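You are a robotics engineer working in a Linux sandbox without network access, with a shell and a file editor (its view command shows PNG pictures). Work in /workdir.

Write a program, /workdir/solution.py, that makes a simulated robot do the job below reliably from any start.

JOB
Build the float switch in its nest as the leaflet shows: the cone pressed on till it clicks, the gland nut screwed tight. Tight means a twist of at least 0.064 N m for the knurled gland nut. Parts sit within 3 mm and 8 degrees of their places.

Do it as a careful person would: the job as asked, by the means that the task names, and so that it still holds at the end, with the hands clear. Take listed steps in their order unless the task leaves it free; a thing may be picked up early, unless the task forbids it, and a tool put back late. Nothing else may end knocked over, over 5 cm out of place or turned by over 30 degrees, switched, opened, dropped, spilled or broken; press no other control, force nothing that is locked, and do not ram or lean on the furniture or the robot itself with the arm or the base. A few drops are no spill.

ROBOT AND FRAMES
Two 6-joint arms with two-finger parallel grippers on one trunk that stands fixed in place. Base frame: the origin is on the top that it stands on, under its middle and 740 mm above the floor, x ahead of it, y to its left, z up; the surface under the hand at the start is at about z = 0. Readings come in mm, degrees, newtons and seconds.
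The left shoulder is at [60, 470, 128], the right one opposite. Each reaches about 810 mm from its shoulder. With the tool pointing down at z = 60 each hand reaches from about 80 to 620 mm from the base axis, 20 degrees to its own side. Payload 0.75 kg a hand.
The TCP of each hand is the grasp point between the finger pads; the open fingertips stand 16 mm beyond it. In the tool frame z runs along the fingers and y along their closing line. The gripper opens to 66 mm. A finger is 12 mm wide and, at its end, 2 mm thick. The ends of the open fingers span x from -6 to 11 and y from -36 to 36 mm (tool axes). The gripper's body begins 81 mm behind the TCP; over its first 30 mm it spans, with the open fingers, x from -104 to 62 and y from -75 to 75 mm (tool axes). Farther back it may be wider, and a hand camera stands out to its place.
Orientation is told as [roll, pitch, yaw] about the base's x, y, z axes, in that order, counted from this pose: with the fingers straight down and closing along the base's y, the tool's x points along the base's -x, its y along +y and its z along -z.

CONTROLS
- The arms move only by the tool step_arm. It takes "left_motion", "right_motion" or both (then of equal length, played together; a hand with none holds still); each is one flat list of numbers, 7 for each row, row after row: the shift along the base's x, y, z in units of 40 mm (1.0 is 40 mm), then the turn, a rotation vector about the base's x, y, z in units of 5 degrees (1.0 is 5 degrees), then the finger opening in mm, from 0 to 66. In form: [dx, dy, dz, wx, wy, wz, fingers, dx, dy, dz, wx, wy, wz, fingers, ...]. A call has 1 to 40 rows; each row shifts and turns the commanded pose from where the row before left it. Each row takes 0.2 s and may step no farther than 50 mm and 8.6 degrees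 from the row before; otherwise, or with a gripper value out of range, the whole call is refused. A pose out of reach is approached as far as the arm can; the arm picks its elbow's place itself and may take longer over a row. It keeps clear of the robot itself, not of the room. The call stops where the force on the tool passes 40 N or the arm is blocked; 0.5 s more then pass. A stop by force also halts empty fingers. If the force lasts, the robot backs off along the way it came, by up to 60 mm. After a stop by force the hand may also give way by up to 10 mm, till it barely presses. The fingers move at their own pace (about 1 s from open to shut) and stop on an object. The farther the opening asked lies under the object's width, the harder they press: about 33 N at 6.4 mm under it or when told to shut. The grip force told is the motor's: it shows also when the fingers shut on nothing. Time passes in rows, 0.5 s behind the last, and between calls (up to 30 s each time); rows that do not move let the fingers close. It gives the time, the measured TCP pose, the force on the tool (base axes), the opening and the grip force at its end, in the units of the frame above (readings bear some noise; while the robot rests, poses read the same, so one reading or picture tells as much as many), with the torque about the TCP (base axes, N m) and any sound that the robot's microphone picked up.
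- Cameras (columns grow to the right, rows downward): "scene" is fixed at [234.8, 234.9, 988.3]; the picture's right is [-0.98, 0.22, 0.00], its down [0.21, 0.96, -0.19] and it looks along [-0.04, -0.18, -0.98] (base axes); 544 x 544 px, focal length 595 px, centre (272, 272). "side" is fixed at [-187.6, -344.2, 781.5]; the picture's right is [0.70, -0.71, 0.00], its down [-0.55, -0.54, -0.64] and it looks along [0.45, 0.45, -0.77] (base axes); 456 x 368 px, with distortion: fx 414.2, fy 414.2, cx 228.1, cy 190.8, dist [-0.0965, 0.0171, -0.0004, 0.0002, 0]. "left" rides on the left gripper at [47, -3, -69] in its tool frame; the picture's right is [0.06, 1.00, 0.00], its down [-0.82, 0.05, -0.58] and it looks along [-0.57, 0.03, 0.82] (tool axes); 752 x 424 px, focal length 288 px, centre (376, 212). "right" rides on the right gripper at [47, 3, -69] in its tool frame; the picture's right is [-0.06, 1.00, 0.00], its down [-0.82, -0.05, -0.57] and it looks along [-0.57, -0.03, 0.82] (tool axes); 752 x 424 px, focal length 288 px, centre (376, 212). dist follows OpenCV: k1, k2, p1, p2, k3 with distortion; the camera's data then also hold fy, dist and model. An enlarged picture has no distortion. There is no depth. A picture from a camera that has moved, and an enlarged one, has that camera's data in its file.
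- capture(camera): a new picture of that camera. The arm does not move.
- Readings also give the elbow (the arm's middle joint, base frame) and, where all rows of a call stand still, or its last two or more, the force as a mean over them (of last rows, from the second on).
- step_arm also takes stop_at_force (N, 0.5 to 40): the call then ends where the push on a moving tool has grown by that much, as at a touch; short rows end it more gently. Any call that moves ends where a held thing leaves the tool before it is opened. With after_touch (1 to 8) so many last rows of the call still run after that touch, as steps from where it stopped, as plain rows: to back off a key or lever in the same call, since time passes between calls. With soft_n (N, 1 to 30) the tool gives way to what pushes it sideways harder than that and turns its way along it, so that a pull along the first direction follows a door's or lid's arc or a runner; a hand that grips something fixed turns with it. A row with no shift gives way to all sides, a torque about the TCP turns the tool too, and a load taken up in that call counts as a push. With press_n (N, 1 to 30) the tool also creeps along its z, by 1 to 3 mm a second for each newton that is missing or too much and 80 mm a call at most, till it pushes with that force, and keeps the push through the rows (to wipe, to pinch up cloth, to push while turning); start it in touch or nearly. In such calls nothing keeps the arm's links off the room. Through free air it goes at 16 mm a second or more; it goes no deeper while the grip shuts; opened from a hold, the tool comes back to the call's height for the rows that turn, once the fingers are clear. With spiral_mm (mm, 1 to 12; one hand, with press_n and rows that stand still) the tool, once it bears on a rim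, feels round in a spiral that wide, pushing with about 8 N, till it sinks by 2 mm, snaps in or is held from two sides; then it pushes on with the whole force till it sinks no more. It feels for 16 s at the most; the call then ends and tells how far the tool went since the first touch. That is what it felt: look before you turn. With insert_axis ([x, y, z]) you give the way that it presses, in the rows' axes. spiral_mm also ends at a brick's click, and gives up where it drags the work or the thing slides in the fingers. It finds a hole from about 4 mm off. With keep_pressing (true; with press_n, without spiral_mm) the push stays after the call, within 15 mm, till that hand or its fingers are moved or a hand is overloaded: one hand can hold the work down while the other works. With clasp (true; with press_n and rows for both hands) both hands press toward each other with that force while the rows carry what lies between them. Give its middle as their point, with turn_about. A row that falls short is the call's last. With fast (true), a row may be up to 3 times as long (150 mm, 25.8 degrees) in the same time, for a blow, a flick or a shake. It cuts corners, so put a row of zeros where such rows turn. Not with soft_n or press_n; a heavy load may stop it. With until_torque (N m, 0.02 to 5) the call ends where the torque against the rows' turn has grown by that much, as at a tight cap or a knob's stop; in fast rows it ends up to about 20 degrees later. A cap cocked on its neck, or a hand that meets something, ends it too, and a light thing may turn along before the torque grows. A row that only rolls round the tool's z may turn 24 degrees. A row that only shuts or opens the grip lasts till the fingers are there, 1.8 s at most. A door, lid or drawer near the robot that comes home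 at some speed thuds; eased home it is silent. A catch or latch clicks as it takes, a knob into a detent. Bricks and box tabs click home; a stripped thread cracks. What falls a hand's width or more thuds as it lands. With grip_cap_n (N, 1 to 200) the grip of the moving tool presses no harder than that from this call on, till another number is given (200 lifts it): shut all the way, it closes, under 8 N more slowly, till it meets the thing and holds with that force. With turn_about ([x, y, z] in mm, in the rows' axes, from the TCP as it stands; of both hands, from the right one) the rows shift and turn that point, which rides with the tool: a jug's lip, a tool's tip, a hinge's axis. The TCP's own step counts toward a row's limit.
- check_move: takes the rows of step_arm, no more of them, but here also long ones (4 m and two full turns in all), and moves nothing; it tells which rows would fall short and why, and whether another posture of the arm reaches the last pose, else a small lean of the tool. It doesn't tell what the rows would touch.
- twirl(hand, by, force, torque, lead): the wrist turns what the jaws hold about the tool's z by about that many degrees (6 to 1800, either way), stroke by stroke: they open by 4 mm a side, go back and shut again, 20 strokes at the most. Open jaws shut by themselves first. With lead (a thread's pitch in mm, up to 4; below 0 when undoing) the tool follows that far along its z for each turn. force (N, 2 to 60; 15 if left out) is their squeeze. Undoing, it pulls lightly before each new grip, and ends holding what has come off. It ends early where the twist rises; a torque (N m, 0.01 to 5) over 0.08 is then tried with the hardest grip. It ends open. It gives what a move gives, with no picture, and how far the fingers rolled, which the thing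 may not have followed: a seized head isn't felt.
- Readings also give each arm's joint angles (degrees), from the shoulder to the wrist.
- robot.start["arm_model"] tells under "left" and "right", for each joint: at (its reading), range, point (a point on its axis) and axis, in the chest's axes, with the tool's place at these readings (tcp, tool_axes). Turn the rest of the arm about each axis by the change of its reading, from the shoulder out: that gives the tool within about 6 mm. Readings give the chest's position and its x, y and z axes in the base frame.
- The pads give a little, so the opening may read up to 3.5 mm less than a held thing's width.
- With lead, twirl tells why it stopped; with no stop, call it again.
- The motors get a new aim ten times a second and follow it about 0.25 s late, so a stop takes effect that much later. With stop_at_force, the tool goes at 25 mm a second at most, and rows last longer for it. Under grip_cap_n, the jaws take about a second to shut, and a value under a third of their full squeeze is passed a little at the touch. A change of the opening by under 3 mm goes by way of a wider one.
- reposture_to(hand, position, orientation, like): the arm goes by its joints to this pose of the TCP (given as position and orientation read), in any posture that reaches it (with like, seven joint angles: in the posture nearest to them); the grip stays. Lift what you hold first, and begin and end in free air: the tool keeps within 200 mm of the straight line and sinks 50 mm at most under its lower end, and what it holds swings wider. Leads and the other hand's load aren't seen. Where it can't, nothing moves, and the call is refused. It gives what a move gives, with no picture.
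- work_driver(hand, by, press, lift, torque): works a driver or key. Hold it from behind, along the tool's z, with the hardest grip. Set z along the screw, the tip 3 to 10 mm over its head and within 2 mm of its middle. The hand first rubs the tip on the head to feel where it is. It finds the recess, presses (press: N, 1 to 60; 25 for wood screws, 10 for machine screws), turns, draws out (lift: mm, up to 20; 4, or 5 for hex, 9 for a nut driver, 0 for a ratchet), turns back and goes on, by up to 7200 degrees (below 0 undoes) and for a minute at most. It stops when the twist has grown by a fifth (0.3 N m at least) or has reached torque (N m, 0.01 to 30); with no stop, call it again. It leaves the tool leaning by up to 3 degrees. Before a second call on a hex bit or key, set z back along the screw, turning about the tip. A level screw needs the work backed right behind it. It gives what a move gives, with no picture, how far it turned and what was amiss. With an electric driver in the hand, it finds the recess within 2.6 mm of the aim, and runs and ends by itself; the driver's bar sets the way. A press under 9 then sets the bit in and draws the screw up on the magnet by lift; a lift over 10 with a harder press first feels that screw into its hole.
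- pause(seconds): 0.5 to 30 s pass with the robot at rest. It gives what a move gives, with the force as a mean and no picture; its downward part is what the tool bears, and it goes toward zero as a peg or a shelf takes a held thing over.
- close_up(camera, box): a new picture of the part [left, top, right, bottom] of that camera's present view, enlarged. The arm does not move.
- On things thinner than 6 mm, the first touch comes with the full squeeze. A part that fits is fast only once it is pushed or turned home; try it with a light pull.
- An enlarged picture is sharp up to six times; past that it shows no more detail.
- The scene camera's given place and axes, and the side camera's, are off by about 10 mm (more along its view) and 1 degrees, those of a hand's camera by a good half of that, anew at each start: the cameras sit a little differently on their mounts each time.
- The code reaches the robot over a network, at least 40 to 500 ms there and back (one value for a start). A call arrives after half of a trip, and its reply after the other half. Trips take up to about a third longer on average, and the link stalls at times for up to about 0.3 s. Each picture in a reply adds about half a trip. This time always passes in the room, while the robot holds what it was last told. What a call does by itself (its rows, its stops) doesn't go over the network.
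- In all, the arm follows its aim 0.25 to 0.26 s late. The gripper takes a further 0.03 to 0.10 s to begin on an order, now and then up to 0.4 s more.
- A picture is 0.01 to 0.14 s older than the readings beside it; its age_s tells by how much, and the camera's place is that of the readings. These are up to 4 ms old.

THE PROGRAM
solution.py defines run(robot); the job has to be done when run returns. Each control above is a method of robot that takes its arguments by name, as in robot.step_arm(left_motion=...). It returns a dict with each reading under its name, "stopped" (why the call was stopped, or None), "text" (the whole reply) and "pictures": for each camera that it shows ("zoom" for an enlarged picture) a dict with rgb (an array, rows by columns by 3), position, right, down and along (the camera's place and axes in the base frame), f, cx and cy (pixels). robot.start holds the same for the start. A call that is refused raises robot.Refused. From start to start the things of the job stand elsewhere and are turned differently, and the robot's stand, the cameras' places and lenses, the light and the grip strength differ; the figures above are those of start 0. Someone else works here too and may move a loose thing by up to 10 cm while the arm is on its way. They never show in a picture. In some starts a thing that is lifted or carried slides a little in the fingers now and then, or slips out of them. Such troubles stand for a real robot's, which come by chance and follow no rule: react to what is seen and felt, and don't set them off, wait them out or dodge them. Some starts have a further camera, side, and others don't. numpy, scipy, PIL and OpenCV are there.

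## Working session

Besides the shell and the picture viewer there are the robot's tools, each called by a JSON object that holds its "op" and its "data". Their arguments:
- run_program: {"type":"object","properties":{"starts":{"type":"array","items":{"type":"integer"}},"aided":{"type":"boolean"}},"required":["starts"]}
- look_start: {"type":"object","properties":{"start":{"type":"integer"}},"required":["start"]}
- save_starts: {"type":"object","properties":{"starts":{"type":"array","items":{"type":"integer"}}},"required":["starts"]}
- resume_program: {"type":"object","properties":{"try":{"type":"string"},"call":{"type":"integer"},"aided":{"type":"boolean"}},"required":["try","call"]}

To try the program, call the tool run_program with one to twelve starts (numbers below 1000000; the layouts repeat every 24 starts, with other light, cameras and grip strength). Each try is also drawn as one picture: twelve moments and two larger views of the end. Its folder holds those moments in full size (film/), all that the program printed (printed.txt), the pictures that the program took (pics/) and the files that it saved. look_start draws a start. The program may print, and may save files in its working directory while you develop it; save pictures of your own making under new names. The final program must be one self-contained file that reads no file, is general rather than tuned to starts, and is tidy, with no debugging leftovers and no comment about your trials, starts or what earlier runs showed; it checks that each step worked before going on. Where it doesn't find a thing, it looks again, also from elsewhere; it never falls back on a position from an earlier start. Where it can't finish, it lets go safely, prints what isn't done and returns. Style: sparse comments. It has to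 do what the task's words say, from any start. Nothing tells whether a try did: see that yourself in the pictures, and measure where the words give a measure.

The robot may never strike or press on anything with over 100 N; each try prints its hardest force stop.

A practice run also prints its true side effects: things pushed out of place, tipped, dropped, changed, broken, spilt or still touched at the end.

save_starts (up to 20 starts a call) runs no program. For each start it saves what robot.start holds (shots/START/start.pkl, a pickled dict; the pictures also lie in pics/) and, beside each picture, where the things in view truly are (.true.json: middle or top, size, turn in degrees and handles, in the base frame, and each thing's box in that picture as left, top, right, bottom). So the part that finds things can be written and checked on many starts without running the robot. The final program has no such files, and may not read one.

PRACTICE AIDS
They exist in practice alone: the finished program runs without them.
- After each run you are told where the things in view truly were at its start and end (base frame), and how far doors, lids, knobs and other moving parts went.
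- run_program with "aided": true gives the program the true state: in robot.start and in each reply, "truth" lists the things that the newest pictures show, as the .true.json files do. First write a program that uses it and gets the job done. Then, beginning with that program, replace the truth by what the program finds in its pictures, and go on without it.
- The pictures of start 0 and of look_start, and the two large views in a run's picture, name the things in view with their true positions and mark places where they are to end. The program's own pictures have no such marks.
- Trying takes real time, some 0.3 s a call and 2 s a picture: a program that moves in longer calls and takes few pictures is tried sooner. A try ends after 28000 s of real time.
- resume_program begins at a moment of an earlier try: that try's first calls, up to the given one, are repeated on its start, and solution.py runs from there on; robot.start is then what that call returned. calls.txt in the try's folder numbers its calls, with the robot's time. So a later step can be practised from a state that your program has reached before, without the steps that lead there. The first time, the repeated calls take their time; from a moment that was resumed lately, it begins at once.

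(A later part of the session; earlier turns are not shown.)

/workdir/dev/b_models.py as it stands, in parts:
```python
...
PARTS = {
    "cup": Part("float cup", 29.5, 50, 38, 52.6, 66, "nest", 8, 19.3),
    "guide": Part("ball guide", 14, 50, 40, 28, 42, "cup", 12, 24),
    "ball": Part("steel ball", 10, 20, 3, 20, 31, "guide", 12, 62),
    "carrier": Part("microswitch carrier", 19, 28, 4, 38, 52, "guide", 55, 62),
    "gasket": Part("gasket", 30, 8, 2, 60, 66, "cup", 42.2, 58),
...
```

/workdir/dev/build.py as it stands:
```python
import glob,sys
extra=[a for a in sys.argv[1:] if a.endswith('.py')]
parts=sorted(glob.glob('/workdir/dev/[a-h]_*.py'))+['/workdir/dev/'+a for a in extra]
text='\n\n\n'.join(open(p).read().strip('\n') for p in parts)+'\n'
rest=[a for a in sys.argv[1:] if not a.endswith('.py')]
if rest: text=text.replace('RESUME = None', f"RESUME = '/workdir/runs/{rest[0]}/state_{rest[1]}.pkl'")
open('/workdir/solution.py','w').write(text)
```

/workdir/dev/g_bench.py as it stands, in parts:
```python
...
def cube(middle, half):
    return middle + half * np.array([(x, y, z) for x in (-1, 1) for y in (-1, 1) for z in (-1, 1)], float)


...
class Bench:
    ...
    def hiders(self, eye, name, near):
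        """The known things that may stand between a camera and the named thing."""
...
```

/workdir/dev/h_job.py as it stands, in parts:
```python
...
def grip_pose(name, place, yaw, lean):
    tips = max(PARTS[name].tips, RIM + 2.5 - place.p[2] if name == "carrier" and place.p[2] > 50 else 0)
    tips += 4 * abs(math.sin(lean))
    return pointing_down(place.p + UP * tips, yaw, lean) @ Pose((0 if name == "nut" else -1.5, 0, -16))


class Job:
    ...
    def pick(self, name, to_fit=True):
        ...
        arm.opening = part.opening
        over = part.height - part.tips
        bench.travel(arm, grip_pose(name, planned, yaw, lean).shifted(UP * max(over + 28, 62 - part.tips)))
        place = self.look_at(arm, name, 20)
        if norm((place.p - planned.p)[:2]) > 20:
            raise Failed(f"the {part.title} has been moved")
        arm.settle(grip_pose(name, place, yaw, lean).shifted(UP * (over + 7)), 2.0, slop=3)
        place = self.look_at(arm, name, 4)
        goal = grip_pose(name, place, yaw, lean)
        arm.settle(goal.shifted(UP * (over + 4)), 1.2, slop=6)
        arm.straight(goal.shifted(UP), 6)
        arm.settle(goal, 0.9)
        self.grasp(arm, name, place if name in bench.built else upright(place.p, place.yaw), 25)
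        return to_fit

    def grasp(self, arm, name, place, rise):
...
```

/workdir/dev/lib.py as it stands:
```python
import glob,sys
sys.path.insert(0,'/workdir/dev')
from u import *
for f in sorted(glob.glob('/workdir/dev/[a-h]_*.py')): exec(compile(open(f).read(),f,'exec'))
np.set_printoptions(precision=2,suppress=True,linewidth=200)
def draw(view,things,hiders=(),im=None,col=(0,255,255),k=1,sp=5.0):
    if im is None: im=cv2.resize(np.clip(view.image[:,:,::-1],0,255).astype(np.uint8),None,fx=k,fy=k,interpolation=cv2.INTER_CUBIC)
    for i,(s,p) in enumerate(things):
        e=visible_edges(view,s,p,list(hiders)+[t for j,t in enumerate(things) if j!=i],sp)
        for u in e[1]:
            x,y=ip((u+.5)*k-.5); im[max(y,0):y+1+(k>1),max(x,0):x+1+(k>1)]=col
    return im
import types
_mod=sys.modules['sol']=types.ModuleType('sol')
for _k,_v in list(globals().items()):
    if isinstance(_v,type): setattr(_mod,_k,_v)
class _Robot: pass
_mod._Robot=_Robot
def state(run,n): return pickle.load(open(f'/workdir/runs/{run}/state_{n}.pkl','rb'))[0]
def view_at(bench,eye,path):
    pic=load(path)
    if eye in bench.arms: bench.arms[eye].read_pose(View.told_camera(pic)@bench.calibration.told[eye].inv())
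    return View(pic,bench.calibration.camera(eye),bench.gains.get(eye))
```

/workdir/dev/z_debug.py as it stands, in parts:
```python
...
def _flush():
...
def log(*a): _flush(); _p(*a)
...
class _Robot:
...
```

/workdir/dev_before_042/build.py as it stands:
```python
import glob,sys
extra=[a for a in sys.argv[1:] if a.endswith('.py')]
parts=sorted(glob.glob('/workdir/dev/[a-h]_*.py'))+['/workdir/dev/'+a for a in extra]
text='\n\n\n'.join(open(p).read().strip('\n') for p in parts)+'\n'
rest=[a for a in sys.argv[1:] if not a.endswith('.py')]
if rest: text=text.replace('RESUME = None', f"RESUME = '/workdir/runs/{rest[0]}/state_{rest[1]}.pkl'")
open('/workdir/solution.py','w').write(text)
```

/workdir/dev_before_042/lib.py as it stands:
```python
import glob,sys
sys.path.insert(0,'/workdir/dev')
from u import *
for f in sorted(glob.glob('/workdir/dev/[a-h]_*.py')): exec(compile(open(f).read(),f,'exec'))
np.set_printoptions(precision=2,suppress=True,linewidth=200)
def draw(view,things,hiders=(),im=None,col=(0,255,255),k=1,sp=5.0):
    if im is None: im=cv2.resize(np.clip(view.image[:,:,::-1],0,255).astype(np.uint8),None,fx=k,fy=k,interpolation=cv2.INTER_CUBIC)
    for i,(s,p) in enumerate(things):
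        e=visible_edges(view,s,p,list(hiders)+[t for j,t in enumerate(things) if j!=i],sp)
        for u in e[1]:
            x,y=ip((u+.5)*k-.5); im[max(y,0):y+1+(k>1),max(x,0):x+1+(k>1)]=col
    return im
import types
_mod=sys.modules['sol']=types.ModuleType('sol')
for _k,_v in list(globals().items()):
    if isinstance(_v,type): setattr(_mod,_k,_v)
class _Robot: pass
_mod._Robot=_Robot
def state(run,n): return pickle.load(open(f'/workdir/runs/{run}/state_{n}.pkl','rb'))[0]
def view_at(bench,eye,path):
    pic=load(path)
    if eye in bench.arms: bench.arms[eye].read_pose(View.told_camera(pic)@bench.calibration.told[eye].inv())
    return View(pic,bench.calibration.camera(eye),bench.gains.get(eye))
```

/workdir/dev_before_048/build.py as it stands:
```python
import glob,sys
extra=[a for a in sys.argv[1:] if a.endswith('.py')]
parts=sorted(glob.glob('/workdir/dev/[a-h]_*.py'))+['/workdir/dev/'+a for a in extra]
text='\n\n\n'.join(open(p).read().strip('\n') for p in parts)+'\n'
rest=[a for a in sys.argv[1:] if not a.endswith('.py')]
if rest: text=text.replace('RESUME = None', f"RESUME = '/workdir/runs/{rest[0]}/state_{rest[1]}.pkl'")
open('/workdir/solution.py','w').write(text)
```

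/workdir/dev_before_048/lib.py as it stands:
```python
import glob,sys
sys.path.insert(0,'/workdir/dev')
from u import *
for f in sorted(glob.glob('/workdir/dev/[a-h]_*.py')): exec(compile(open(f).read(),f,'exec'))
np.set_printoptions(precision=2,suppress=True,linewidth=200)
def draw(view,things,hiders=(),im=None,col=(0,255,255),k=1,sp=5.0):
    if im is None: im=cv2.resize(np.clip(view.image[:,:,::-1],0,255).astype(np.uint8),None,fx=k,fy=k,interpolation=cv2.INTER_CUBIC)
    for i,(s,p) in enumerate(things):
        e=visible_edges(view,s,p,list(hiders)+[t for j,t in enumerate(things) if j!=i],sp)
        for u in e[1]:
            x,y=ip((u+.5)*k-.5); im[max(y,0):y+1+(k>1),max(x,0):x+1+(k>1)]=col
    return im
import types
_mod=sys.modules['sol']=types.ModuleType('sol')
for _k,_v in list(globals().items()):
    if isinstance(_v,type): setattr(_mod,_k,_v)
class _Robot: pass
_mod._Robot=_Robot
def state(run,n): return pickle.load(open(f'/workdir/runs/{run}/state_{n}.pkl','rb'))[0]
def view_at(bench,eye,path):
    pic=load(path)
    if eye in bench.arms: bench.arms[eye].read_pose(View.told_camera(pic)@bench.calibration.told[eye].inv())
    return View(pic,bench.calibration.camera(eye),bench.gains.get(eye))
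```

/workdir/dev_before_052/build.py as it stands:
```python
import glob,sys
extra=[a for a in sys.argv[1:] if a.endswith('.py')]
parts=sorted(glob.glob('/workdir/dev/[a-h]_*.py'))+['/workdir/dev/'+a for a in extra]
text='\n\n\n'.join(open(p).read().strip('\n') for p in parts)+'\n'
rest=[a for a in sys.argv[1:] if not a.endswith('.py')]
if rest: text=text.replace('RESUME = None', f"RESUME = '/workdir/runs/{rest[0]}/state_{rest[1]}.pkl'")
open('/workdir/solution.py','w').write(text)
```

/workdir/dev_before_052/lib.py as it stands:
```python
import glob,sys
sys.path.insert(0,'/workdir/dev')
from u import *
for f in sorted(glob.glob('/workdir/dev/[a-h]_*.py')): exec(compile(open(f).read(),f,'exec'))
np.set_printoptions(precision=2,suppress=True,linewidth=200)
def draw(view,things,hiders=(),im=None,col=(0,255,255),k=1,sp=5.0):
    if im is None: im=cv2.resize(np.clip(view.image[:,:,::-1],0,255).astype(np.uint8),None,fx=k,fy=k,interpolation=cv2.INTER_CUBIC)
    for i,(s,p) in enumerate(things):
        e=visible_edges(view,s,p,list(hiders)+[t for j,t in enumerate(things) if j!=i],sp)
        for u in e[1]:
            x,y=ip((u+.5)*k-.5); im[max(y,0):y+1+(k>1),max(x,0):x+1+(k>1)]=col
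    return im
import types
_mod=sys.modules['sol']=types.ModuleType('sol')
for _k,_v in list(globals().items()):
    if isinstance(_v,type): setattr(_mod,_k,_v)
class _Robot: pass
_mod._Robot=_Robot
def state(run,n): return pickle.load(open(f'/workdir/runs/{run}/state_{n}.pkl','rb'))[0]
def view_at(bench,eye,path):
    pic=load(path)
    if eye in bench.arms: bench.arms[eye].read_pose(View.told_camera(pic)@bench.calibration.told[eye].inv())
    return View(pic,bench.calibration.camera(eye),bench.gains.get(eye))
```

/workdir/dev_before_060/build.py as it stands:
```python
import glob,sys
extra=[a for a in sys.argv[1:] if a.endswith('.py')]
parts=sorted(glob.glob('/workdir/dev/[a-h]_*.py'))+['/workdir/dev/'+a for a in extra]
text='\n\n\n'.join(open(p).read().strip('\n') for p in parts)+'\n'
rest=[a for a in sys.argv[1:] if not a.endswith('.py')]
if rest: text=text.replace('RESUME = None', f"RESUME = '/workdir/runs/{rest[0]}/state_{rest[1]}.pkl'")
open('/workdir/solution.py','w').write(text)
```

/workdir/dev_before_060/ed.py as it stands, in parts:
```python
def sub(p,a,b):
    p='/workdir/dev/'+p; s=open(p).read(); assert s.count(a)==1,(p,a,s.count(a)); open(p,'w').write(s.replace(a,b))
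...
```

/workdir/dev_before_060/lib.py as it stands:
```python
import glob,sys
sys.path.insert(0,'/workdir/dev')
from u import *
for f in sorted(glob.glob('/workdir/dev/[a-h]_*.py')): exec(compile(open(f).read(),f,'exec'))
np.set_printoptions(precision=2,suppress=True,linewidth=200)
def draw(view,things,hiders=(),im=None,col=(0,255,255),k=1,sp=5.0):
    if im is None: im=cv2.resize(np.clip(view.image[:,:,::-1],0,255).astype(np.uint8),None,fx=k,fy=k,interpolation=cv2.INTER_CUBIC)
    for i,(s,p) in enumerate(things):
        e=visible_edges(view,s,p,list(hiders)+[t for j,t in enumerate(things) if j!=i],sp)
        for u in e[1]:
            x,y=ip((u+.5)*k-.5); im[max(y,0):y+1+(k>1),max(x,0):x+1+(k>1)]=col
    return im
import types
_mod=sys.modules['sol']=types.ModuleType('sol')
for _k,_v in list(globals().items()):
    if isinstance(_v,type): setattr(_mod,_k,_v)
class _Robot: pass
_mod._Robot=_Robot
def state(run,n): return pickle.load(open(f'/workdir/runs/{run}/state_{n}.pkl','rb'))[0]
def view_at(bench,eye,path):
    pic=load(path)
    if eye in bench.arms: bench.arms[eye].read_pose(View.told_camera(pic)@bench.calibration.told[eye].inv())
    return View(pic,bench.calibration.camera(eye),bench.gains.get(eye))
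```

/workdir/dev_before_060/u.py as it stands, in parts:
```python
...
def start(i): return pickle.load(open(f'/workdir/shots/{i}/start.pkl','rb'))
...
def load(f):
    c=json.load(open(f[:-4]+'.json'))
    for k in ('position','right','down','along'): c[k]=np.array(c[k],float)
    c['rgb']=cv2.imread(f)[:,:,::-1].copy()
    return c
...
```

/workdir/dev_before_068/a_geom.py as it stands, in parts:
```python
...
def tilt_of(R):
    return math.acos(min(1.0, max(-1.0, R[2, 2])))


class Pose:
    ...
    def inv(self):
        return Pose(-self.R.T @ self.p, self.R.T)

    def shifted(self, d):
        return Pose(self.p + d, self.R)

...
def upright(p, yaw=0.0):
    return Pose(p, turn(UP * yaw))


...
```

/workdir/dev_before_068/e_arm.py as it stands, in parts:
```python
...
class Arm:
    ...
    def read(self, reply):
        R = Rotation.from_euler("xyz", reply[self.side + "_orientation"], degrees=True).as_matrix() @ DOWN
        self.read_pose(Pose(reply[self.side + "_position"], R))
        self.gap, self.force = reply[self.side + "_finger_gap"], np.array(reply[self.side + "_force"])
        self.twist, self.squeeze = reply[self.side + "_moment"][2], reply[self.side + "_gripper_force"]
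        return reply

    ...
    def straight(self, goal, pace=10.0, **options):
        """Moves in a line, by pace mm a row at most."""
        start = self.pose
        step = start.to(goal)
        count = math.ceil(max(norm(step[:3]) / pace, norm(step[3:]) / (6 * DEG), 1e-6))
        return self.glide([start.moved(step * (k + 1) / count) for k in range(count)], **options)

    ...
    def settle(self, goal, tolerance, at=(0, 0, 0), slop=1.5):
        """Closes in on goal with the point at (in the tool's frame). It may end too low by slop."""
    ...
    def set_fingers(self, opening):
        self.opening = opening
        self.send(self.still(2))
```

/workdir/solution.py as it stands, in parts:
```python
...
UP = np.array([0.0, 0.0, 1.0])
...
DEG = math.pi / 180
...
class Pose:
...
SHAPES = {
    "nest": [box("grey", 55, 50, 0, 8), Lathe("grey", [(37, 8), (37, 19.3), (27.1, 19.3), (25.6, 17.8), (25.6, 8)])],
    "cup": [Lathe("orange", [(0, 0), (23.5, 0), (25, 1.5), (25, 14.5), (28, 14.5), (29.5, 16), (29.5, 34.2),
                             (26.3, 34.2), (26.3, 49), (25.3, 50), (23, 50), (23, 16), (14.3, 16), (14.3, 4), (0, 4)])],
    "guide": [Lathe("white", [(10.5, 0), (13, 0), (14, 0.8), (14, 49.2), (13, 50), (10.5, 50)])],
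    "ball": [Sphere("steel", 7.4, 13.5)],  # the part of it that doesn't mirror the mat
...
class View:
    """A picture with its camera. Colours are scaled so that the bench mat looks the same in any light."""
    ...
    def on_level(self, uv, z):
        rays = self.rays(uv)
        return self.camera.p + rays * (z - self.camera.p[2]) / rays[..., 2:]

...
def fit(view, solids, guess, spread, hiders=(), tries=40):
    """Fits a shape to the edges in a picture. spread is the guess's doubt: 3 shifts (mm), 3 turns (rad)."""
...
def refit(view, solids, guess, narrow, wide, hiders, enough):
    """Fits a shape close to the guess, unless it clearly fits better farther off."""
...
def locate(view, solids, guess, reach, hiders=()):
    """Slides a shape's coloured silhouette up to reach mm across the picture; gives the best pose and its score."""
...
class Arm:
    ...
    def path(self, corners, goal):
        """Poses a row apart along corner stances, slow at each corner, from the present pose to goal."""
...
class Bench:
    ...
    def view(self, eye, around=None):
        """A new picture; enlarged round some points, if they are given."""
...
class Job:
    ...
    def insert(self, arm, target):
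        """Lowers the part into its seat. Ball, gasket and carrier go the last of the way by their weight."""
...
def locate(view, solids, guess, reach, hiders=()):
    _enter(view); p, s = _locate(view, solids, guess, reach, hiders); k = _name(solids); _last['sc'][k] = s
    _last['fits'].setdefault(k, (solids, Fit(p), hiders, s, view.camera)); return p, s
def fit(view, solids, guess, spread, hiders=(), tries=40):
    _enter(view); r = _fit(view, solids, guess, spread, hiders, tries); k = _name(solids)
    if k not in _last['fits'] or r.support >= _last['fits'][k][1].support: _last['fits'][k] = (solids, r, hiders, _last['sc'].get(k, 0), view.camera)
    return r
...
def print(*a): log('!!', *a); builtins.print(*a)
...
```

View /workdir/pics/a.png

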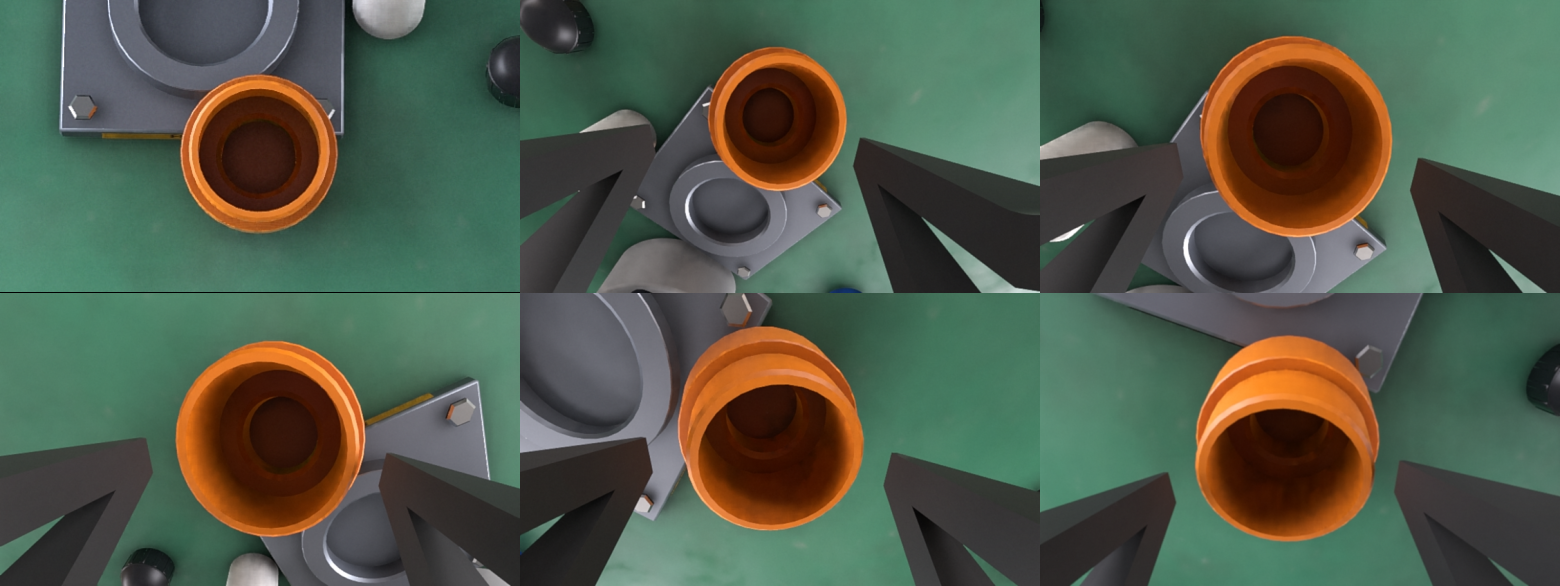

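```bash
cd /workdir; cp plain_072.py solution.py; rm -rf dev_072; mkdir dev_072; cp dev/[a-h]_*.py dev_072/; cd dev; cat > t30.py <<'E'
from lib import *
for n in (85,89,97,100,117,120,131,135,150,153,162,166):
    pic=load(f'/workdir/runs/072_start469/pics/{n:03d}_zoom.png'); view=View(pic)
    guess=Pose(view.on_level(view.size/2,25)*[1,1,0])
    pose,sc=locate(view,SHAPES['cup'],guess,15)
    r=fit(view,SHAPES['cup'],pose,[3,3,1.3,.01,.01,.01],(),80)
    f=refit(view,SHAPES['cup'],r.pose,[1,1,.5,.005,.005,.01],[5,5,4,.1,.1,.01],(),0.6)
    print(n,f'{r.support:.2f}',r.pose(UP*38),f'-> {f.support:.2f}',f.pose(UP*38),f.pose.R[:2,2]/DEG)
E
time python3 t30.py
```

```text
85 0.37 [173.41  55.02  39.52] -> 0.71 [174.93  54.65  41.76] [12.98 -1.48]
89 0.32 [173.3   54.15  39.65] -> 0.69 [174.63  54.27  41.02] [12.95 -1.38]
97 0.36 [183.43  46.44  39.38] -> 0.69 [184.73  45.73  41.69] [12.14 -1.15]
100 0.33 [182.44  46.04  39.86] -> 0.68 [183.75  45.5   40.94] [12.12 -1.16]
117 0.36 [167.47  50.2   39.95] -> 0.68 [167.59  50.16  40.76] [11.31 -1.53]
120 0.31 [167.02  49.58  39.3 ] -> 0.69 [167.46  50.18  40.71] [11.3  -1.57]
131 0.34 [181.28  40.08  39.78] -> 0.67 [181.28  39.64  40.93] [11.63 -1.3 ]
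135 0.29 [180.15  40.04  39.28] -> 0.66 [180.69  39.14  40.53] [11.7  -1.29]
150 0.39 [176.09  41.86  40.36] -> 0.70 [178.84  42.38  38.51] [9.94 1.37]
153 0.33 [175.46  42.34  39.87] -> 0.66 [178.16  42.7   38.19] [9.97 1.31]
162 0.36 [180.78  40.61  37.42] -> 0.66 [181.5   41.04  38.45] [9.33 0.56]
166 0.33 [179.76  41.19  38.44] -> 0.64 [180.47  41.19  38.45] [9.33 0.65]
real	0m4.807s
user	0m8.906s
sys	0m0.100s
```

{"op": "save_starts", "data": {"starts": [469]}}

```text
shots/469: start.pkl, pics/000_scene.true.json, pics/000_right.true.json, pics/000_left.true.json, pics/000_side.true.json
```

```bash
cd /workdir; python3 - <<'E'
exec(open('/workdir/dev/ed.py').read())
sub('h_job.py','''        goal = grip_pose(name, place, yaw, lean)
        arm.settle(goal.shifted(UP * (over + 4)), 1.2, slop=6)
        arm.straight(goal.shifted(UP), 6)
        arm.settle(goal, 0.9)
        self.grasp(arm, name, place if name in bench.built else upright(place.p, place.yaw), 25)
        return to_fit
''','''        goal, axis = grip_pose(name, place, yaw, lean), UP
        if name not in bench.built:
            flat = place = upright(place.p, place.yaw)
            if len(self.tried) > 1 and part.height > 40:
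                place = self.sight_lean(arm, name, flat)
                goal, axis = place @ flat.inv() @ goal, place.R[:, 2]
        arm.settle(goal.shifted(axis * (over + 4)), 1.2, slop=6)
        arm.straight(goal.shifted(axis), 6)
        arm.settle(goal, 0.9)
        self.grasp(arm, name, place, 25)
        return to_fit

    def sight_lean(self, arm, name, flat):
        """Gives the pose of a tall part that has come to lean on something, or else the flat one."""
        part = PARTS[name]
        view = self.bench.view(arm.side, cube(flat.p + UP * part.height / 2, part.radius + 15))
        found = refit(view, SHAPES[name], flat, [2, 2, 1, 0.01, 0.01, 0.01], [5, 5, 4, 0.1, 0.1, 0.01],
                      self.bench.hiders(arm.side, name, flat.p), 0.6)
        return found.pose if found.support > 0.48 and 6 * DEG < tilt_of(found.pose.R) < 25 * DEG else flat
''')
E
cat > dev/n16.py <<'E'
# practice only: a fresh job in the middle of a plain try
def run(robot):
    try:
        r = _Robot(robot); r.start = pickle.load(open('/workdir/shots/469/start.pkl', 'rb'))
        job = Job(r); now = r.pause(seconds=0.5)
        for arm in job.bench.arms.values():
            arm.read(now); arm.command = arm.told; arm.set_fingers(66)
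        job.run()
    except Exception: log(traceback.format_exc()); builtins.print(traceback.format_exc()[-600:])
    finally: _flush()
E
python3 dev/build.py z_debug.py n16.py; awk 'length>120' dev/[a-h]_*.py; sed -n 1,83p dev/f_calibrate.py | grep -n -i "robust\|cauchy\|weight\|1 +"
```

```text
72:            for k, (*sighting, weight) in enumerate(self.sightings):
75:                    weight = weight / (1 + misfit @ weight @ misfit / 20)
76:                H += J.T @ weight @ J
77:                pull -= J.T @ weight @ misfit
```

{"op": "resume_program", "data": {"try": "072_start469", "call": 63}}

```text
start 469: the program ran to its end; ended at 917 s after 403 calls; force stops 0; side effects: none; picture: runs/074_start469/film.png
truly, at the start (base frame, mm): float cup middle [228.0, 56.0, 25.0], turned -34.0 degrees; ball guide middle [94.0, 92.0, 25.0], turned 62.0 degrees; steel ball middle [70.0, -183.0, 10.0], turned 79.0 degrees; microswitch carrier middle [85.0, -120.0, 13.0], turned 50.0 degrees; float gasket middle [326.0, 75.0, 4.0], turned -122.0 degrees; float cone middle [266.0, 302.0, 30.0], turned -87.0 degrees; knurled gland nut middle [123.0, 143.0, 11.0], turned 178.0 degrees; ball rest middle [150.0, -220.0, 6.0], turned 90.0 degrees
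truly, at the end (base frame, mm): float cup middle [100.0, 20.0, 33.0], turned 23.0 degrees; ball guide middle [99.0, 20.0, 36.0], turned 114.0 degrees; steel ball middle [100.0, 20.0, 21.0], turned -111.0 degrees; microswitch carrier middle [99.0, 20.0, 66.0], turned 89.0 degrees; float gasket middle [100.0, 20.0, 46.0], turned -153.0 degrees; float cone middle [100.0, 20.0, 80.0], turned -137.0 degrees; knurled gland nut middle [100.0, 20.0, 111.0], turned 156.0 degrees; ball rest middle [150.0, -220.0, 6.0], turned 90.0 degrees
Mishap: the fingers don't close on the float cup. Trying again.
```

```bash
cd /workdir; grep -n "cup sup\|grasp(.*cup\|insert(\|set_fingers(0)" runs/074_start469/log.txt | cut -c1-150 | sed -n 1,16p; python3 dev/build.py; cp solution.py plain_075.py; md5sum solution.py; grep -c "pickle\|_Robot\|practice" solution.py; diff plain_072.py solution.py | wc -l
```

```text
5:   [3] cup sup 0.23 n 568 loc 0.83 at [272.19 294.93   3.4 ] tilt [ 0.46 -0.23] yaw 2
7:   [4] cup sup 0.44 n 552 loc 0.94 at [165.74  39.86   1.  ] tilt [0.56 0.27] yaw 5
9:   [4] fallen cup sup 0.25 n 486 loc 0.84 at [165.81  42.07  -0.02] tilt [0.14 0.51] yaw -107
61:   [29] cup sup 0.29 n 533 loc 0.77 at [170.89  42.85  -0.48] tilt [0.13 0.07] yaw 5
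63:   [30] cup sup 0.24 n 656 loc 0.69 at [167.96  42.91  -0.09] tilt [-0.01 -0.06] yaw 5
66:set_fingers(0) -> None gap 57.6 sq 32.0 F [ 2.4 -8.3  0. ] z 53.8 #54(+1) t284
67:grasp(left, cup, [167.81  42.88  -0.06], 25) FAILED the fingers don't close on the float cup #54 t284
76:   [31] cup sup 0.34 n 543 loc 0.87 at [164.36  40.22   3.44] tilt [1.01 0.1 ] yaw 5
78:   [32] cup sup 0.29 n 658 loc 0.79 at [165.68  38.21   0.92] tilt [-0.32  0.18] yaw 5
79:   [33] cup sup 0.69 n 488 loc 0.00 at [158.67  41.02   6.03] tilt [13.2 -0.7] yaw 6
82:set_fingers(0) -> None gap 51.3 sq 33.1 F [ 1.7 -2.5 -0.5] z 59.0 #69(+1) t309
83:grasp(left, cup, [158.67  41.02   6.03], 25) -> None  #70(+2) t311
87:   [34] cup sup 0.67 n 658 loc 0.00 at [ 1.1  -0.29 53.86] tilt [-0.29  0.31] yaw 34
92:   [35] cup sup 0.65 n 654 loc 0.00 at [ 1.07 -0.26 53.84] tilt [-0.26  0.29] yaw 34
97:   [36] cup sup 0.65 n 520 loc 0.00 at [ 1.37 -0.24 53.79] tilt [-0.64  0.3 ] yaw 34
98:insert(left, [98.06 19.19  8.07]) -> True gap 51.1 F [ 0.6 -7.7 13.7] foot [97.52 18.61  8.78] tilt [ 0.36 -0.3 ] #82(+5) t331
d13e59a2c5aef25720d12abe593f7fd1  solution.py
0
26
```

{"op": "run_program", "data": {"starts": [470,471,472,473,474,475,476,477,478,479,480,481]}}

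```text
start 470: the program ran to its end; ended at 515 s after 332 calls; force stops 1, the hardest at 40 N; side effects: none; picture: runs/075_start470/film.png
truly, at the start (base frame, mm): float cup middle [285.0, 260.0, 25.0], turned 25.0 degrees; ball guide middle [179.0, 295.0, 25.0], turned -131.0 degrees; steel ball middle [232.0, 315.0, 10.0], turned -70.0 degrees; microswitch carrier middle [432.0, 295.0, 13.0], turned 115.0 degrees; float gasket middle [231.0, 66.0, 4.0], turned -146.0 degrees; float cone middle [129.0, -77.0, 30.0], turned 17.0 degrees; knurled gland nut middle [50.0, 114.0, 11.0], turned -27.0 degrees; ball rest middle [332.0, 403.0, 6.0], turned -135.0 degrees
truly, at the end (base frame, mm): float cup middle [197.0, 198.0, 33.0], turned -11.0 degrees; ball guide middle [198.0, 198.0, 36.0], turned -157.0 degrees; microswitch carrier middle [197.0, 199.0, 66.0], turned 46.0 degrees; float gasket middle [197.0, 198.0, 46.0], turned -155.0 degrees; float cone middle [197.0, 198.0, 80.0], turned 20.0 degrees; knurled gland nut middle [197.0, 198.0, 111.0], turned -13.0 degrees; ball rest middle [332.0, 403.0, 6.0], turned -135.0 degrees; leaflet middle [391.0, 76.0, 133.0], turned -143.0 degrees
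Mishap: the right arm was stopped on its way. Trying again.
Mishap: no hand gets at the gasket. Trying again.

start 471: the program ran to its end; ended at 638 s after 356 calls; force stops 0; side effects: none; picture: runs/075_start471/film.png
truly, at the start (base frame, mm): float cup middle [85.0, -72.0, 25.0], turned 126.0 degrees; ball guide middle [-29.0, -82.0, 25.0], turned -73.0 degrees; steel ball middle [133.0, -219.0, 10.0], turned 127.0 degrees; microswitch carrier middle [233.0, 54.0, 13.0], turned 109.0 degrees; float gasket middle [362.0, 219.0, 4.0], turned 34.0 degrees; float cone middle [227.0, 221.0, 30.0], turned -110.0 degrees; knurled gland nut middle [178.0, 112.0, 11.0], turned -160.0 degrees; ball rest middle [21.0, -191.0, 6.0], turned 45.0 degrees; leaflet middle [-72.0, 202.0, 133.0], turned 49.0 degrees
truly, at the end (base frame, mm): float cup middle [156.0, 15.0, 33.0], turned 101.0 degrees; ball guide middle [156.0, 15.0, 36.0], turned -98.0 degrees; steel ball middle [156.0, 14.0, 21.0], turned 128.0 degrees; microswitch carrier middle [156.0, 15.0, 66.0], turned 47.0 degrees; float gasket middle [156.0, 15.0, 46.0], turned 67.0 degrees; float cone middle [156.0, 15.0, 80.0], turned -147.0 degrees; knurled gland nut middle [156.0, 15.0, 111.0], turned 172.0 degrees; leaflet middle [-72.0, 202.0, 133.0], turned 49.0 degrees

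start 472: the program ran to its end; ended at 649 s after 439 calls; force stops 0; side effects: none; picture: runs/075_start472/film.png
truly, at the start (base frame, mm): float cup middle [155.0, -76.0, 25.0], turned -41.0 degrees; ball guide middle [-36.0, -226.0, 25.0], turned 136.0 degrees; steel ball middle [40.0, -91.0, 10.0], turned -3.0 degrees; microswitch carrier middle [183.0, -301.0, 13.0], turned -25.0 degrees; float gasket middle [74.0, 219.0, 4.0], turned 102.0 degrees; float cone middle [135.0, 309.0, 30.0], turned 11.0 degrees; knurled gland nut middle [20.0, 141.0, 11.0], turned 65.0 degrees; ball rest middle [150.0, -220.0, 6.0], turned 90.0 degrees
truly, at the end (base frame, mm): float cup middle [100.0, 20.0, 33.0], turned 170.0 degrees; ball guide middle [100.0, 21.0, 36.0], turned -92.0 degrees; microswitch carrier middle [100.0, 21.0, 66.0], turned 98.0 degrees; float gasket middle [100.0, 20.0, 46.0], turned -70.0 degrees; float cone middle [100.0, 20.0, 80.0], turned 158.0 degrees; knurled gland nut middle [100.0, 20.0, 111.0], turned -120.0 degrees; ball rest middle [150.0, -220.0, 6.0], turned 90.0 degrees

start 473: the program ran to its end; ended at 743 s after 417 calls; force stops 0; side effects: none; picture: runs/075_start473/film.png
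truly, at the start (base frame, mm): float cup middle [69.0, -173.0, 25.0], turned -7.0 degrees; ball guide middle [-72.0, -262.0, 25.0], turned 162.0 degrees; steel ball middle [170.0, -220.0, 10.0], turned 122.0 degrees; microswitch carrier middle [53.0, -293.0, 13.0], turned 158.0 degrees; float gasket middle [198.0, 250.0, 4.0], turned 50.0 degrees; float cone middle [15.0, 198.0, 30.0], turned 57.0 degrees; knurled gland nut middle [172.0, 143.0, 11.0], turned -127.0 degrees; ball rest middle [150.0, -320.0, 6.0], turned 90.0 degrees
truly, at the end (base frame, mm): float cup middle [100.0, -80.0, 33.0], turned -88.0 degrees; ball guide middle [100.0, -81.0, 36.0], turned 103.0 degrees; steel ball middle [100.0, -81.0, 21.0], turned 32.0 degrees; microswitch carrier middle [101.0, -81.0, 66.0], turned 90.0 degrees; float gasket middle [100.0, -81.0, 46.0], turned 143.0 degrees; float cone middle [100.0, -80.0, 80.0], turned 56.0 degrees; knurled gland nut middle [100.0, -80.0, 111.0], turned -87.0 degrees; ball rest middle [150.0, -320.0, 6.0], turned 90.0 degrees

start 474: the program ran to its end; ended at 762 s after 424 calls; force stops 0; side effects: none; picture: runs/075_start474/film.png
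truly, at the start (base frame, mm): float cup middle [244.0, -20.0, 25.0], turned -177.0 degrees; ball guide middle [96.0, -155.0, 25.0], turned -39.0 degrees; steel ball middle [334.0, -233.0, 10.0], turned -161.0 degrees; microswitch carrier middle [175.0, -115.0, 13.0], turned -137.0 degrees; float gasket middle [92.0, 92.0, 4.0], turned 58.0 degrees; float cone middle [66.0, 285.0, 30.0], turned -119.0 degrees; knurled gland nut middle [235.0, 176.0, 11.0], turned -27.0 degrees; ball rest middle [150.0, -270.0, 6.0], turned 90.0 degrees
truly, at the end (base frame, mm): float cup middle [100.0, -30.0, 33.0], turned 171.0 degrees; ball guide middle [100.0, -30.0, 36.0], turned -110.0 degrees; steel ball middle [101.0, -30.0, 21.0], turned -163.0 degrees; microswitch carrier middle [101.0, -30.0, 66.0], turned -93.0 degrees; float gasket middle [100.0, -31.0, 46.0], turned -21.0 degrees; float cone middle [100.0, -30.0, 80.0], turned -142.0 degrees; knurled gland nut middle [100.0, -30.0, 111.0], turned -78.0 degrees; ball rest middle [150.0, -270.0, 6.0], turned 90.0 degrees

start 475: the program ran to its end; ended at 472 s after 312 calls; force stops 0; side effects: none; picture: runs/075_start475/film.png
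truly, at the start (base frame, mm): float cup middle [153.0, 262.0, 25.0], turned 130.0 degrees; ball guide middle [377.0, 226.0, 25.0], turned 151.0 degrees; steel ball middle [259.0, 285.0, 10.0], turned 78.0 degrees; microswitch carrier middle [195.0, 408.0, 13.0], turned -179.0 degrees; float gasket middle [74.0, 185.0, 4.0], turned 58.0 degrees; float cone middle [-24.0, 121.0, 30.0], turned -90.0 degrees; knurled gland nut middle [53.0, 84.0, 11.0], turned -19.0 degrees; ball rest middle [332.0, 403.0, 6.0], turned -135.0 degrees
truly, at the end (base frame, mm): float cup middle [198.0, 198.0, 33.0], turned 110.0 degrees; ball guide middle [197.0, 198.0, 36.0], turned 113.0 degrees; steel ball middle [197.0, 198.0, 21.0], turned 39.0 degrees; microswitch carrier middle [197.0, 198.0, 66.0], turned 43.0 degrees; float gasket middle [198.0, 198.0, 46.0], turned 58.0 degrees; float cone middle [198.0, 198.0, 80.0], turned -71.0 degrees; knurled gland nut middle [198.0, 198.0, 111.0], turned -10.0 degrees; ball rest middle [332.0, 403.0, 6.0], turned -135.0 degrees

start 476: the program ran to its end; ended at 570 s after 362 calls; force stops 0; side effects: none; picture: runs/075_start476/film.png
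truly, at the start (base frame, mm): float cup middle [400.0, 392.0, 25.0], turned -139.0 degrees; ball guide middle [208.0, 226.0, 25.0], turned -116.0 degrees; steel ball middle [384.0, 135.0, 10.0], turned 48.0 degrees; microswitch carrier middle [380.0, 200.0, 13.0], turned 28.0 degrees; float gasket middle [58.0, 108.0, 4.0], turned -97.0 degrees; float cone middle [-107.0, -45.0, 30.0], turned 77.0 degrees; knurled gland nut middle [126.0, 34.0, 11.0], turned -170.0 degrees; ball rest middle [332.0, 332.0, 6.0], turned -135.0 degrees; leaflet middle [293.0, -134.0, 133.0], turned -143.0 degrees
truly, at the end (base frame, mm): float cup middle [198.0, 127.0, 33.0], turned 148.0 degrees; ball guide middle [197.0, 127.0, 36.0], turned -167.0 degrees; steel ball middle [197.0, 127.0, 21.0], turned 11.0 degrees; microswitch carrier middle [197.0, 127.0, 66.0], turned -133.0 degrees; float gasket middle [197.0, 127.0, 46.0], turned -94.0 degrees; float cone middle [198.0, 127.0, 80.0], turned 97.0 degrees; knurled gland nut middle [198.0, 127.0, 111.0], turned 178.0 degrees; ball rest middle [332.0, 332.0, 6.0], turned -135.0 degrees; leaflet middle [293.0, -134.0, 133.0], turned -143.0 degrees
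Mishap: the guide isn't where it was. Trying again.

start 477: the program ran to its end; ended at 586 s after 367 calls; force stops 0; side effects: none; picture: runs/075_start477/film.png
truly, at the start (base frame, mm): float cup middle [91.0, -166.0, 25.0], turned 92.0 degrees; ball guide middle [-34.0, -211.0, 25.0], turned 119.0 degrees; steel ball middle [22.0, -219.0, 10.0], turned -19.0 degrees; microswitch carrier middle [233.0, -183.0, 13.0], turned 165.0 degrees; float gasket middle [215.0, 35.0, 4.0], turned -77.0 degrees; float cone middle [20.0, 190.0, 30.0], turned -136.0 degrees; knurled gland nut middle [155.0, 125.0, 11.0], turned 105.0 degrees; ball rest middle [150.0, -270.0, 6.0], turned 90.0 degrees
truly, at the end (base frame, mm): float cup middle [99.0, -30.0, 33.0], turned 98.0 degrees; ball guide middle [99.0, -30.0, 36.0], turned 95.0 degrees; steel ball middle [99.0, -30.0, 21.0], turned -74.0 degrees; microswitch carrier middle [99.0, -30.0, 66.0], turned 92.0 degrees; float gasket middle [99.0, -30.0, 46.0], turned -91.0 degrees; float cone middle [99.0, -30.0, 80.0], turned -160.0 degrees; knurled gland nut middle [99.0, -30.0, 111.0], turned 81.0 degrees; ball rest middle [150.0, -270.0, 6.0], turned 90.0 degrees

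start 478: the program ran to its end; ended at 701 s after 408 calls; force stops 0; side effects: none; picture: runs/075_start478/film.png
truly, at the start (base frame, mm): float cup middle [6.0, -110.0, 25.0], turned -127.0 degrees; ball guide middle [-67.0, -146.0, 25.0], turned -96.0 degrees; steel ball middle [14.0, -201.0, 10.0], turned 5.0 degrees; microswitch carrier middle [-174.0, -160.0, 13.0], turned 14.0 degrees; float gasket middle [318.0, -38.0, 4.0], turned 56.0 degrees; float cone middle [419.0, 65.0, 30.0], turned 79.0 degrees; knurled gland nut middle [172.0, 222.0, 11.0], turned -7.0 degrees
truly, at the end (base frame, mm): float cup middle [84.0, -57.0, 33.0], turned -165.0 degrees; ball guide middle [84.0, -57.0, 36.0], turned 27.0 degrees; steel ball middle [84.0, -56.0, 21.0], turned -145.0 degrees; microswitch carrier middle [84.0, -56.0, 66.0], turned 44.0 degrees; float gasket middle [84.0, -57.0, 46.0], turned 38.0 degrees; float cone middle [84.0, -57.0, 80.0], turned -19.0 degrees; knurled gland nut middle [84.0, -57.0, 111.0], turned -45.0 degrees
Mishap: the gasket isn't where it was. Trying again.

start 479: the program ran to its end; ended at 509 s after 313 calls; force stops 0; side effects: none; picture: runs/075_start479/film.png
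truly, at the start (base frame, mm): float cup middle [110.0, -56.0, 25.0], turned 130.0 degrees; ball guide middle [161.0, 285.0, 25.0], turned -83.0 degrees; steel ball middle [192.0, -115.0, 10.0], turned -170.0 degrees; microswitch carrier middle [281.0, 21.0, 13.0], turned 50.0 degrees; float gasket middle [118.0, 161.0, 4.0], turned 167.0 degrees; float cone middle [264.0, 357.0, 30.0], turned 177.0 degrees; knurled gland nut middle [218.0, 149.0, 11.0], turned 64.0 degrees; ball rest middle [200.0, -170.0, 6.0], turned 90.0 degrees
truly, at the end (base frame, mm): float cup middle [150.0, 70.0, 33.0], turned 128.0 degrees; ball guide middle [150.0, 70.0, 36.0], turned -103.0 degrees; steel ball middle [150.0, 70.0, 21.0], turned 174.0 degrees; microswitch carrier middle [150.0, 70.0, 66.0], turned 92.0 degrees; float gasket middle [150.0, 70.0, 46.0], turned 159.0 degrees; float cone middle [150.0, 70.0, 80.0], turned 114.0 degrees; knurled gland nut middle [150.0, 70.0, 111.0], turned 46.0 degrees; ball rest middle [200.0, -170.0, 6.0], turned 90.0 degrees
Mishap: the gasket isn't where it was. Trying again.

start 480: the program ran to its end; ended at 721 s after 396 calls; force stops 0; side effects: none; picture: runs/075_start480/film.png
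truly, at the start (base frame, mm): float cup middle [230.0, -70.0, 25.0], turned -125.0 degrees; ball guide middle [137.0, 66.0, 25.0], turned 42.0 degrees; steel ball middle [304.0, -17.0, 10.0], turned 100.0 degrees; microswitch carrier middle [237.0, -256.0, 13.0], turned -131.0 degrees; float gasket middle [90.0, 181.0, 4.0], turned -6.0 degrees; float cone middle [-107.0, 162.0, 30.0], turned 99.0 degrees; knurled gland nut middle [98.0, -134.0, 11.0], turned -139.0 degrees; ball rest middle [332.0, -191.0, 6.0], turned 135.0 degrees
truly, at the end (base frame, mm): float cup middle [128.0, -57.0, 33.0], turned -133.0 degrees; ball guide middle [128.0, -57.0, 36.0], turned 25.0 degrees; steel ball middle [128.0, -56.0, 21.0], turned 1.0 degrees; microswitch carrier middle [128.0, -57.0, 66.0], turned 136.0 degrees; float gasket middle [128.0, -57.0, 46.0], turned -14.0 degrees; float cone middle [128.0, -57.0, 80.0], turned 111.0 degrees; knurled gland nut middle [128.0, -57.0, 111.0], turned -106.0 degrees; ball rest middle [332.0, -191.0, 6.0], turned 135.0 degrees

start 481: the program ran to its end; ended at 824 s after 459 calls; force stops 0; side effects: none; picture: runs/075_start481/film.png
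truly, at the start (base frame, mm): float cup middle [312.0, -120.0, 25.0], turned -115.0 degrees; ball guide middle [218.0, -295.0, 25.0], turned -90.0 degrees; steel ball middle [87.0, -127.0, 10.0], turned -94.0 degrees; microswitch carrier middle [39.0, -233.0, 13.0], turned 100.0 degrees; float gasket middle [124.0, 298.0, 4.0], turned 115.0 degrees; float cone middle [166.0, 113.0, 30.0], turned -84.0 degrees; knurled gland nut middle [100.0, 93.0, 11.0], turned -48.0 degrees; ball rest middle [150.0, -270.0, 6.0], turned 90.0 degrees
truly, at the end (base frame, mm): float cup middle [100.0, -30.0, 33.0], turned -135.0 degrees; ball guide middle [100.0, -30.0, 36.0], turned -80.0 degrees; microswitch carrier middle [100.0, -30.0, 66.0], turned -93.0 degrees; float gasket middle [100.0, -29.0, 46.0], turned 86.0 degrees; float cone middle [100.0, -30.0, 80.0], turned -114.0 degrees; knurled gland nut middle [100.0, -30.0, 111.0], turned -112.0 degrees; ball rest middle [150.0, -270.0, 6.0], turned 90.0 degrees
```

```bash
cd /workdir; md5sum solution.py; python3 - <<'E'
import sys; sys.path.insert(0,'dev')
from u import *
import re
# hand pictures that look down into the guide before the carrier goes on
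for s,(x,y) in {470:(197,198),472:(100,20),481:(100,-30)}.items():
    out=[]
    for f in sorted(glob.glob(f'runs/075_start{s}/pics/*_zoom.png')):
        c=json.load(open(f[:-4]+'.json')); p=np.array(c['position'])
        if p[2]<400 and np.hypot(p[0]-x,p[1]-y)<45: out.append((os.path.basename(f)[:3],int(p[2])))
    print(s,out)
E
grep -n -i "stop" runs/075_start470/calls.txt | head; ls runs/075_start470
```

```text
d13e59a2c5aef25720d12abe593f7fd1  solution.py
470 [('096', 189), ('124', 193), ('146', 196), ('161', 171), ('166', 151), ('170', 142), ('175', 213), ('216', 189), ('258', 241), ('284', 251), ('370', 250)]
472 [('080', 188), ('117', 191), ('134', 163), ('140', 154), ('147', 191), ('183', 209), ('197', 188), ('201', 151), ('215', 195), ('248', 243), ('261', 222), ('269', 206), ('278', 205), ('283', 258), ('285', 231), ('483', 258)]
481 [('103', 175), ('118', 164), ('146', 189), ('172', 151), ('182', 136), ('187', 193), ('202', 168), ('206', 152), ('212', 192), ('254', 217), ('272', 165), ('276', 140), ('287', 181), ('319', 233), ('341', 207), ('357', 204), ('361', 250), ('505', 253)]
calls.txt
film
film.png
pics
printed.txt
solution.py
```

View /workdir/runs/075_start470/film.png

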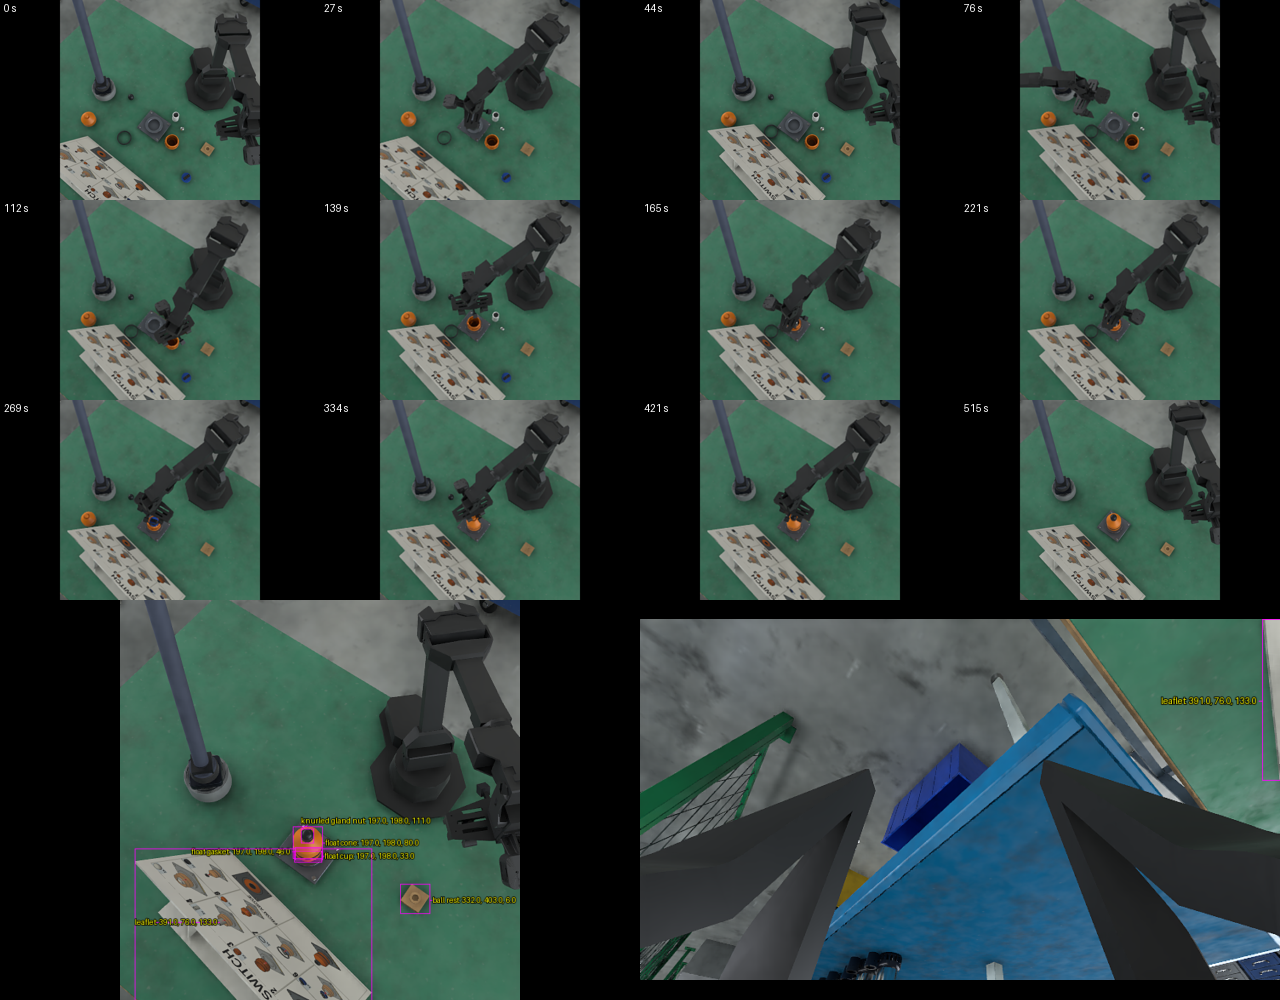

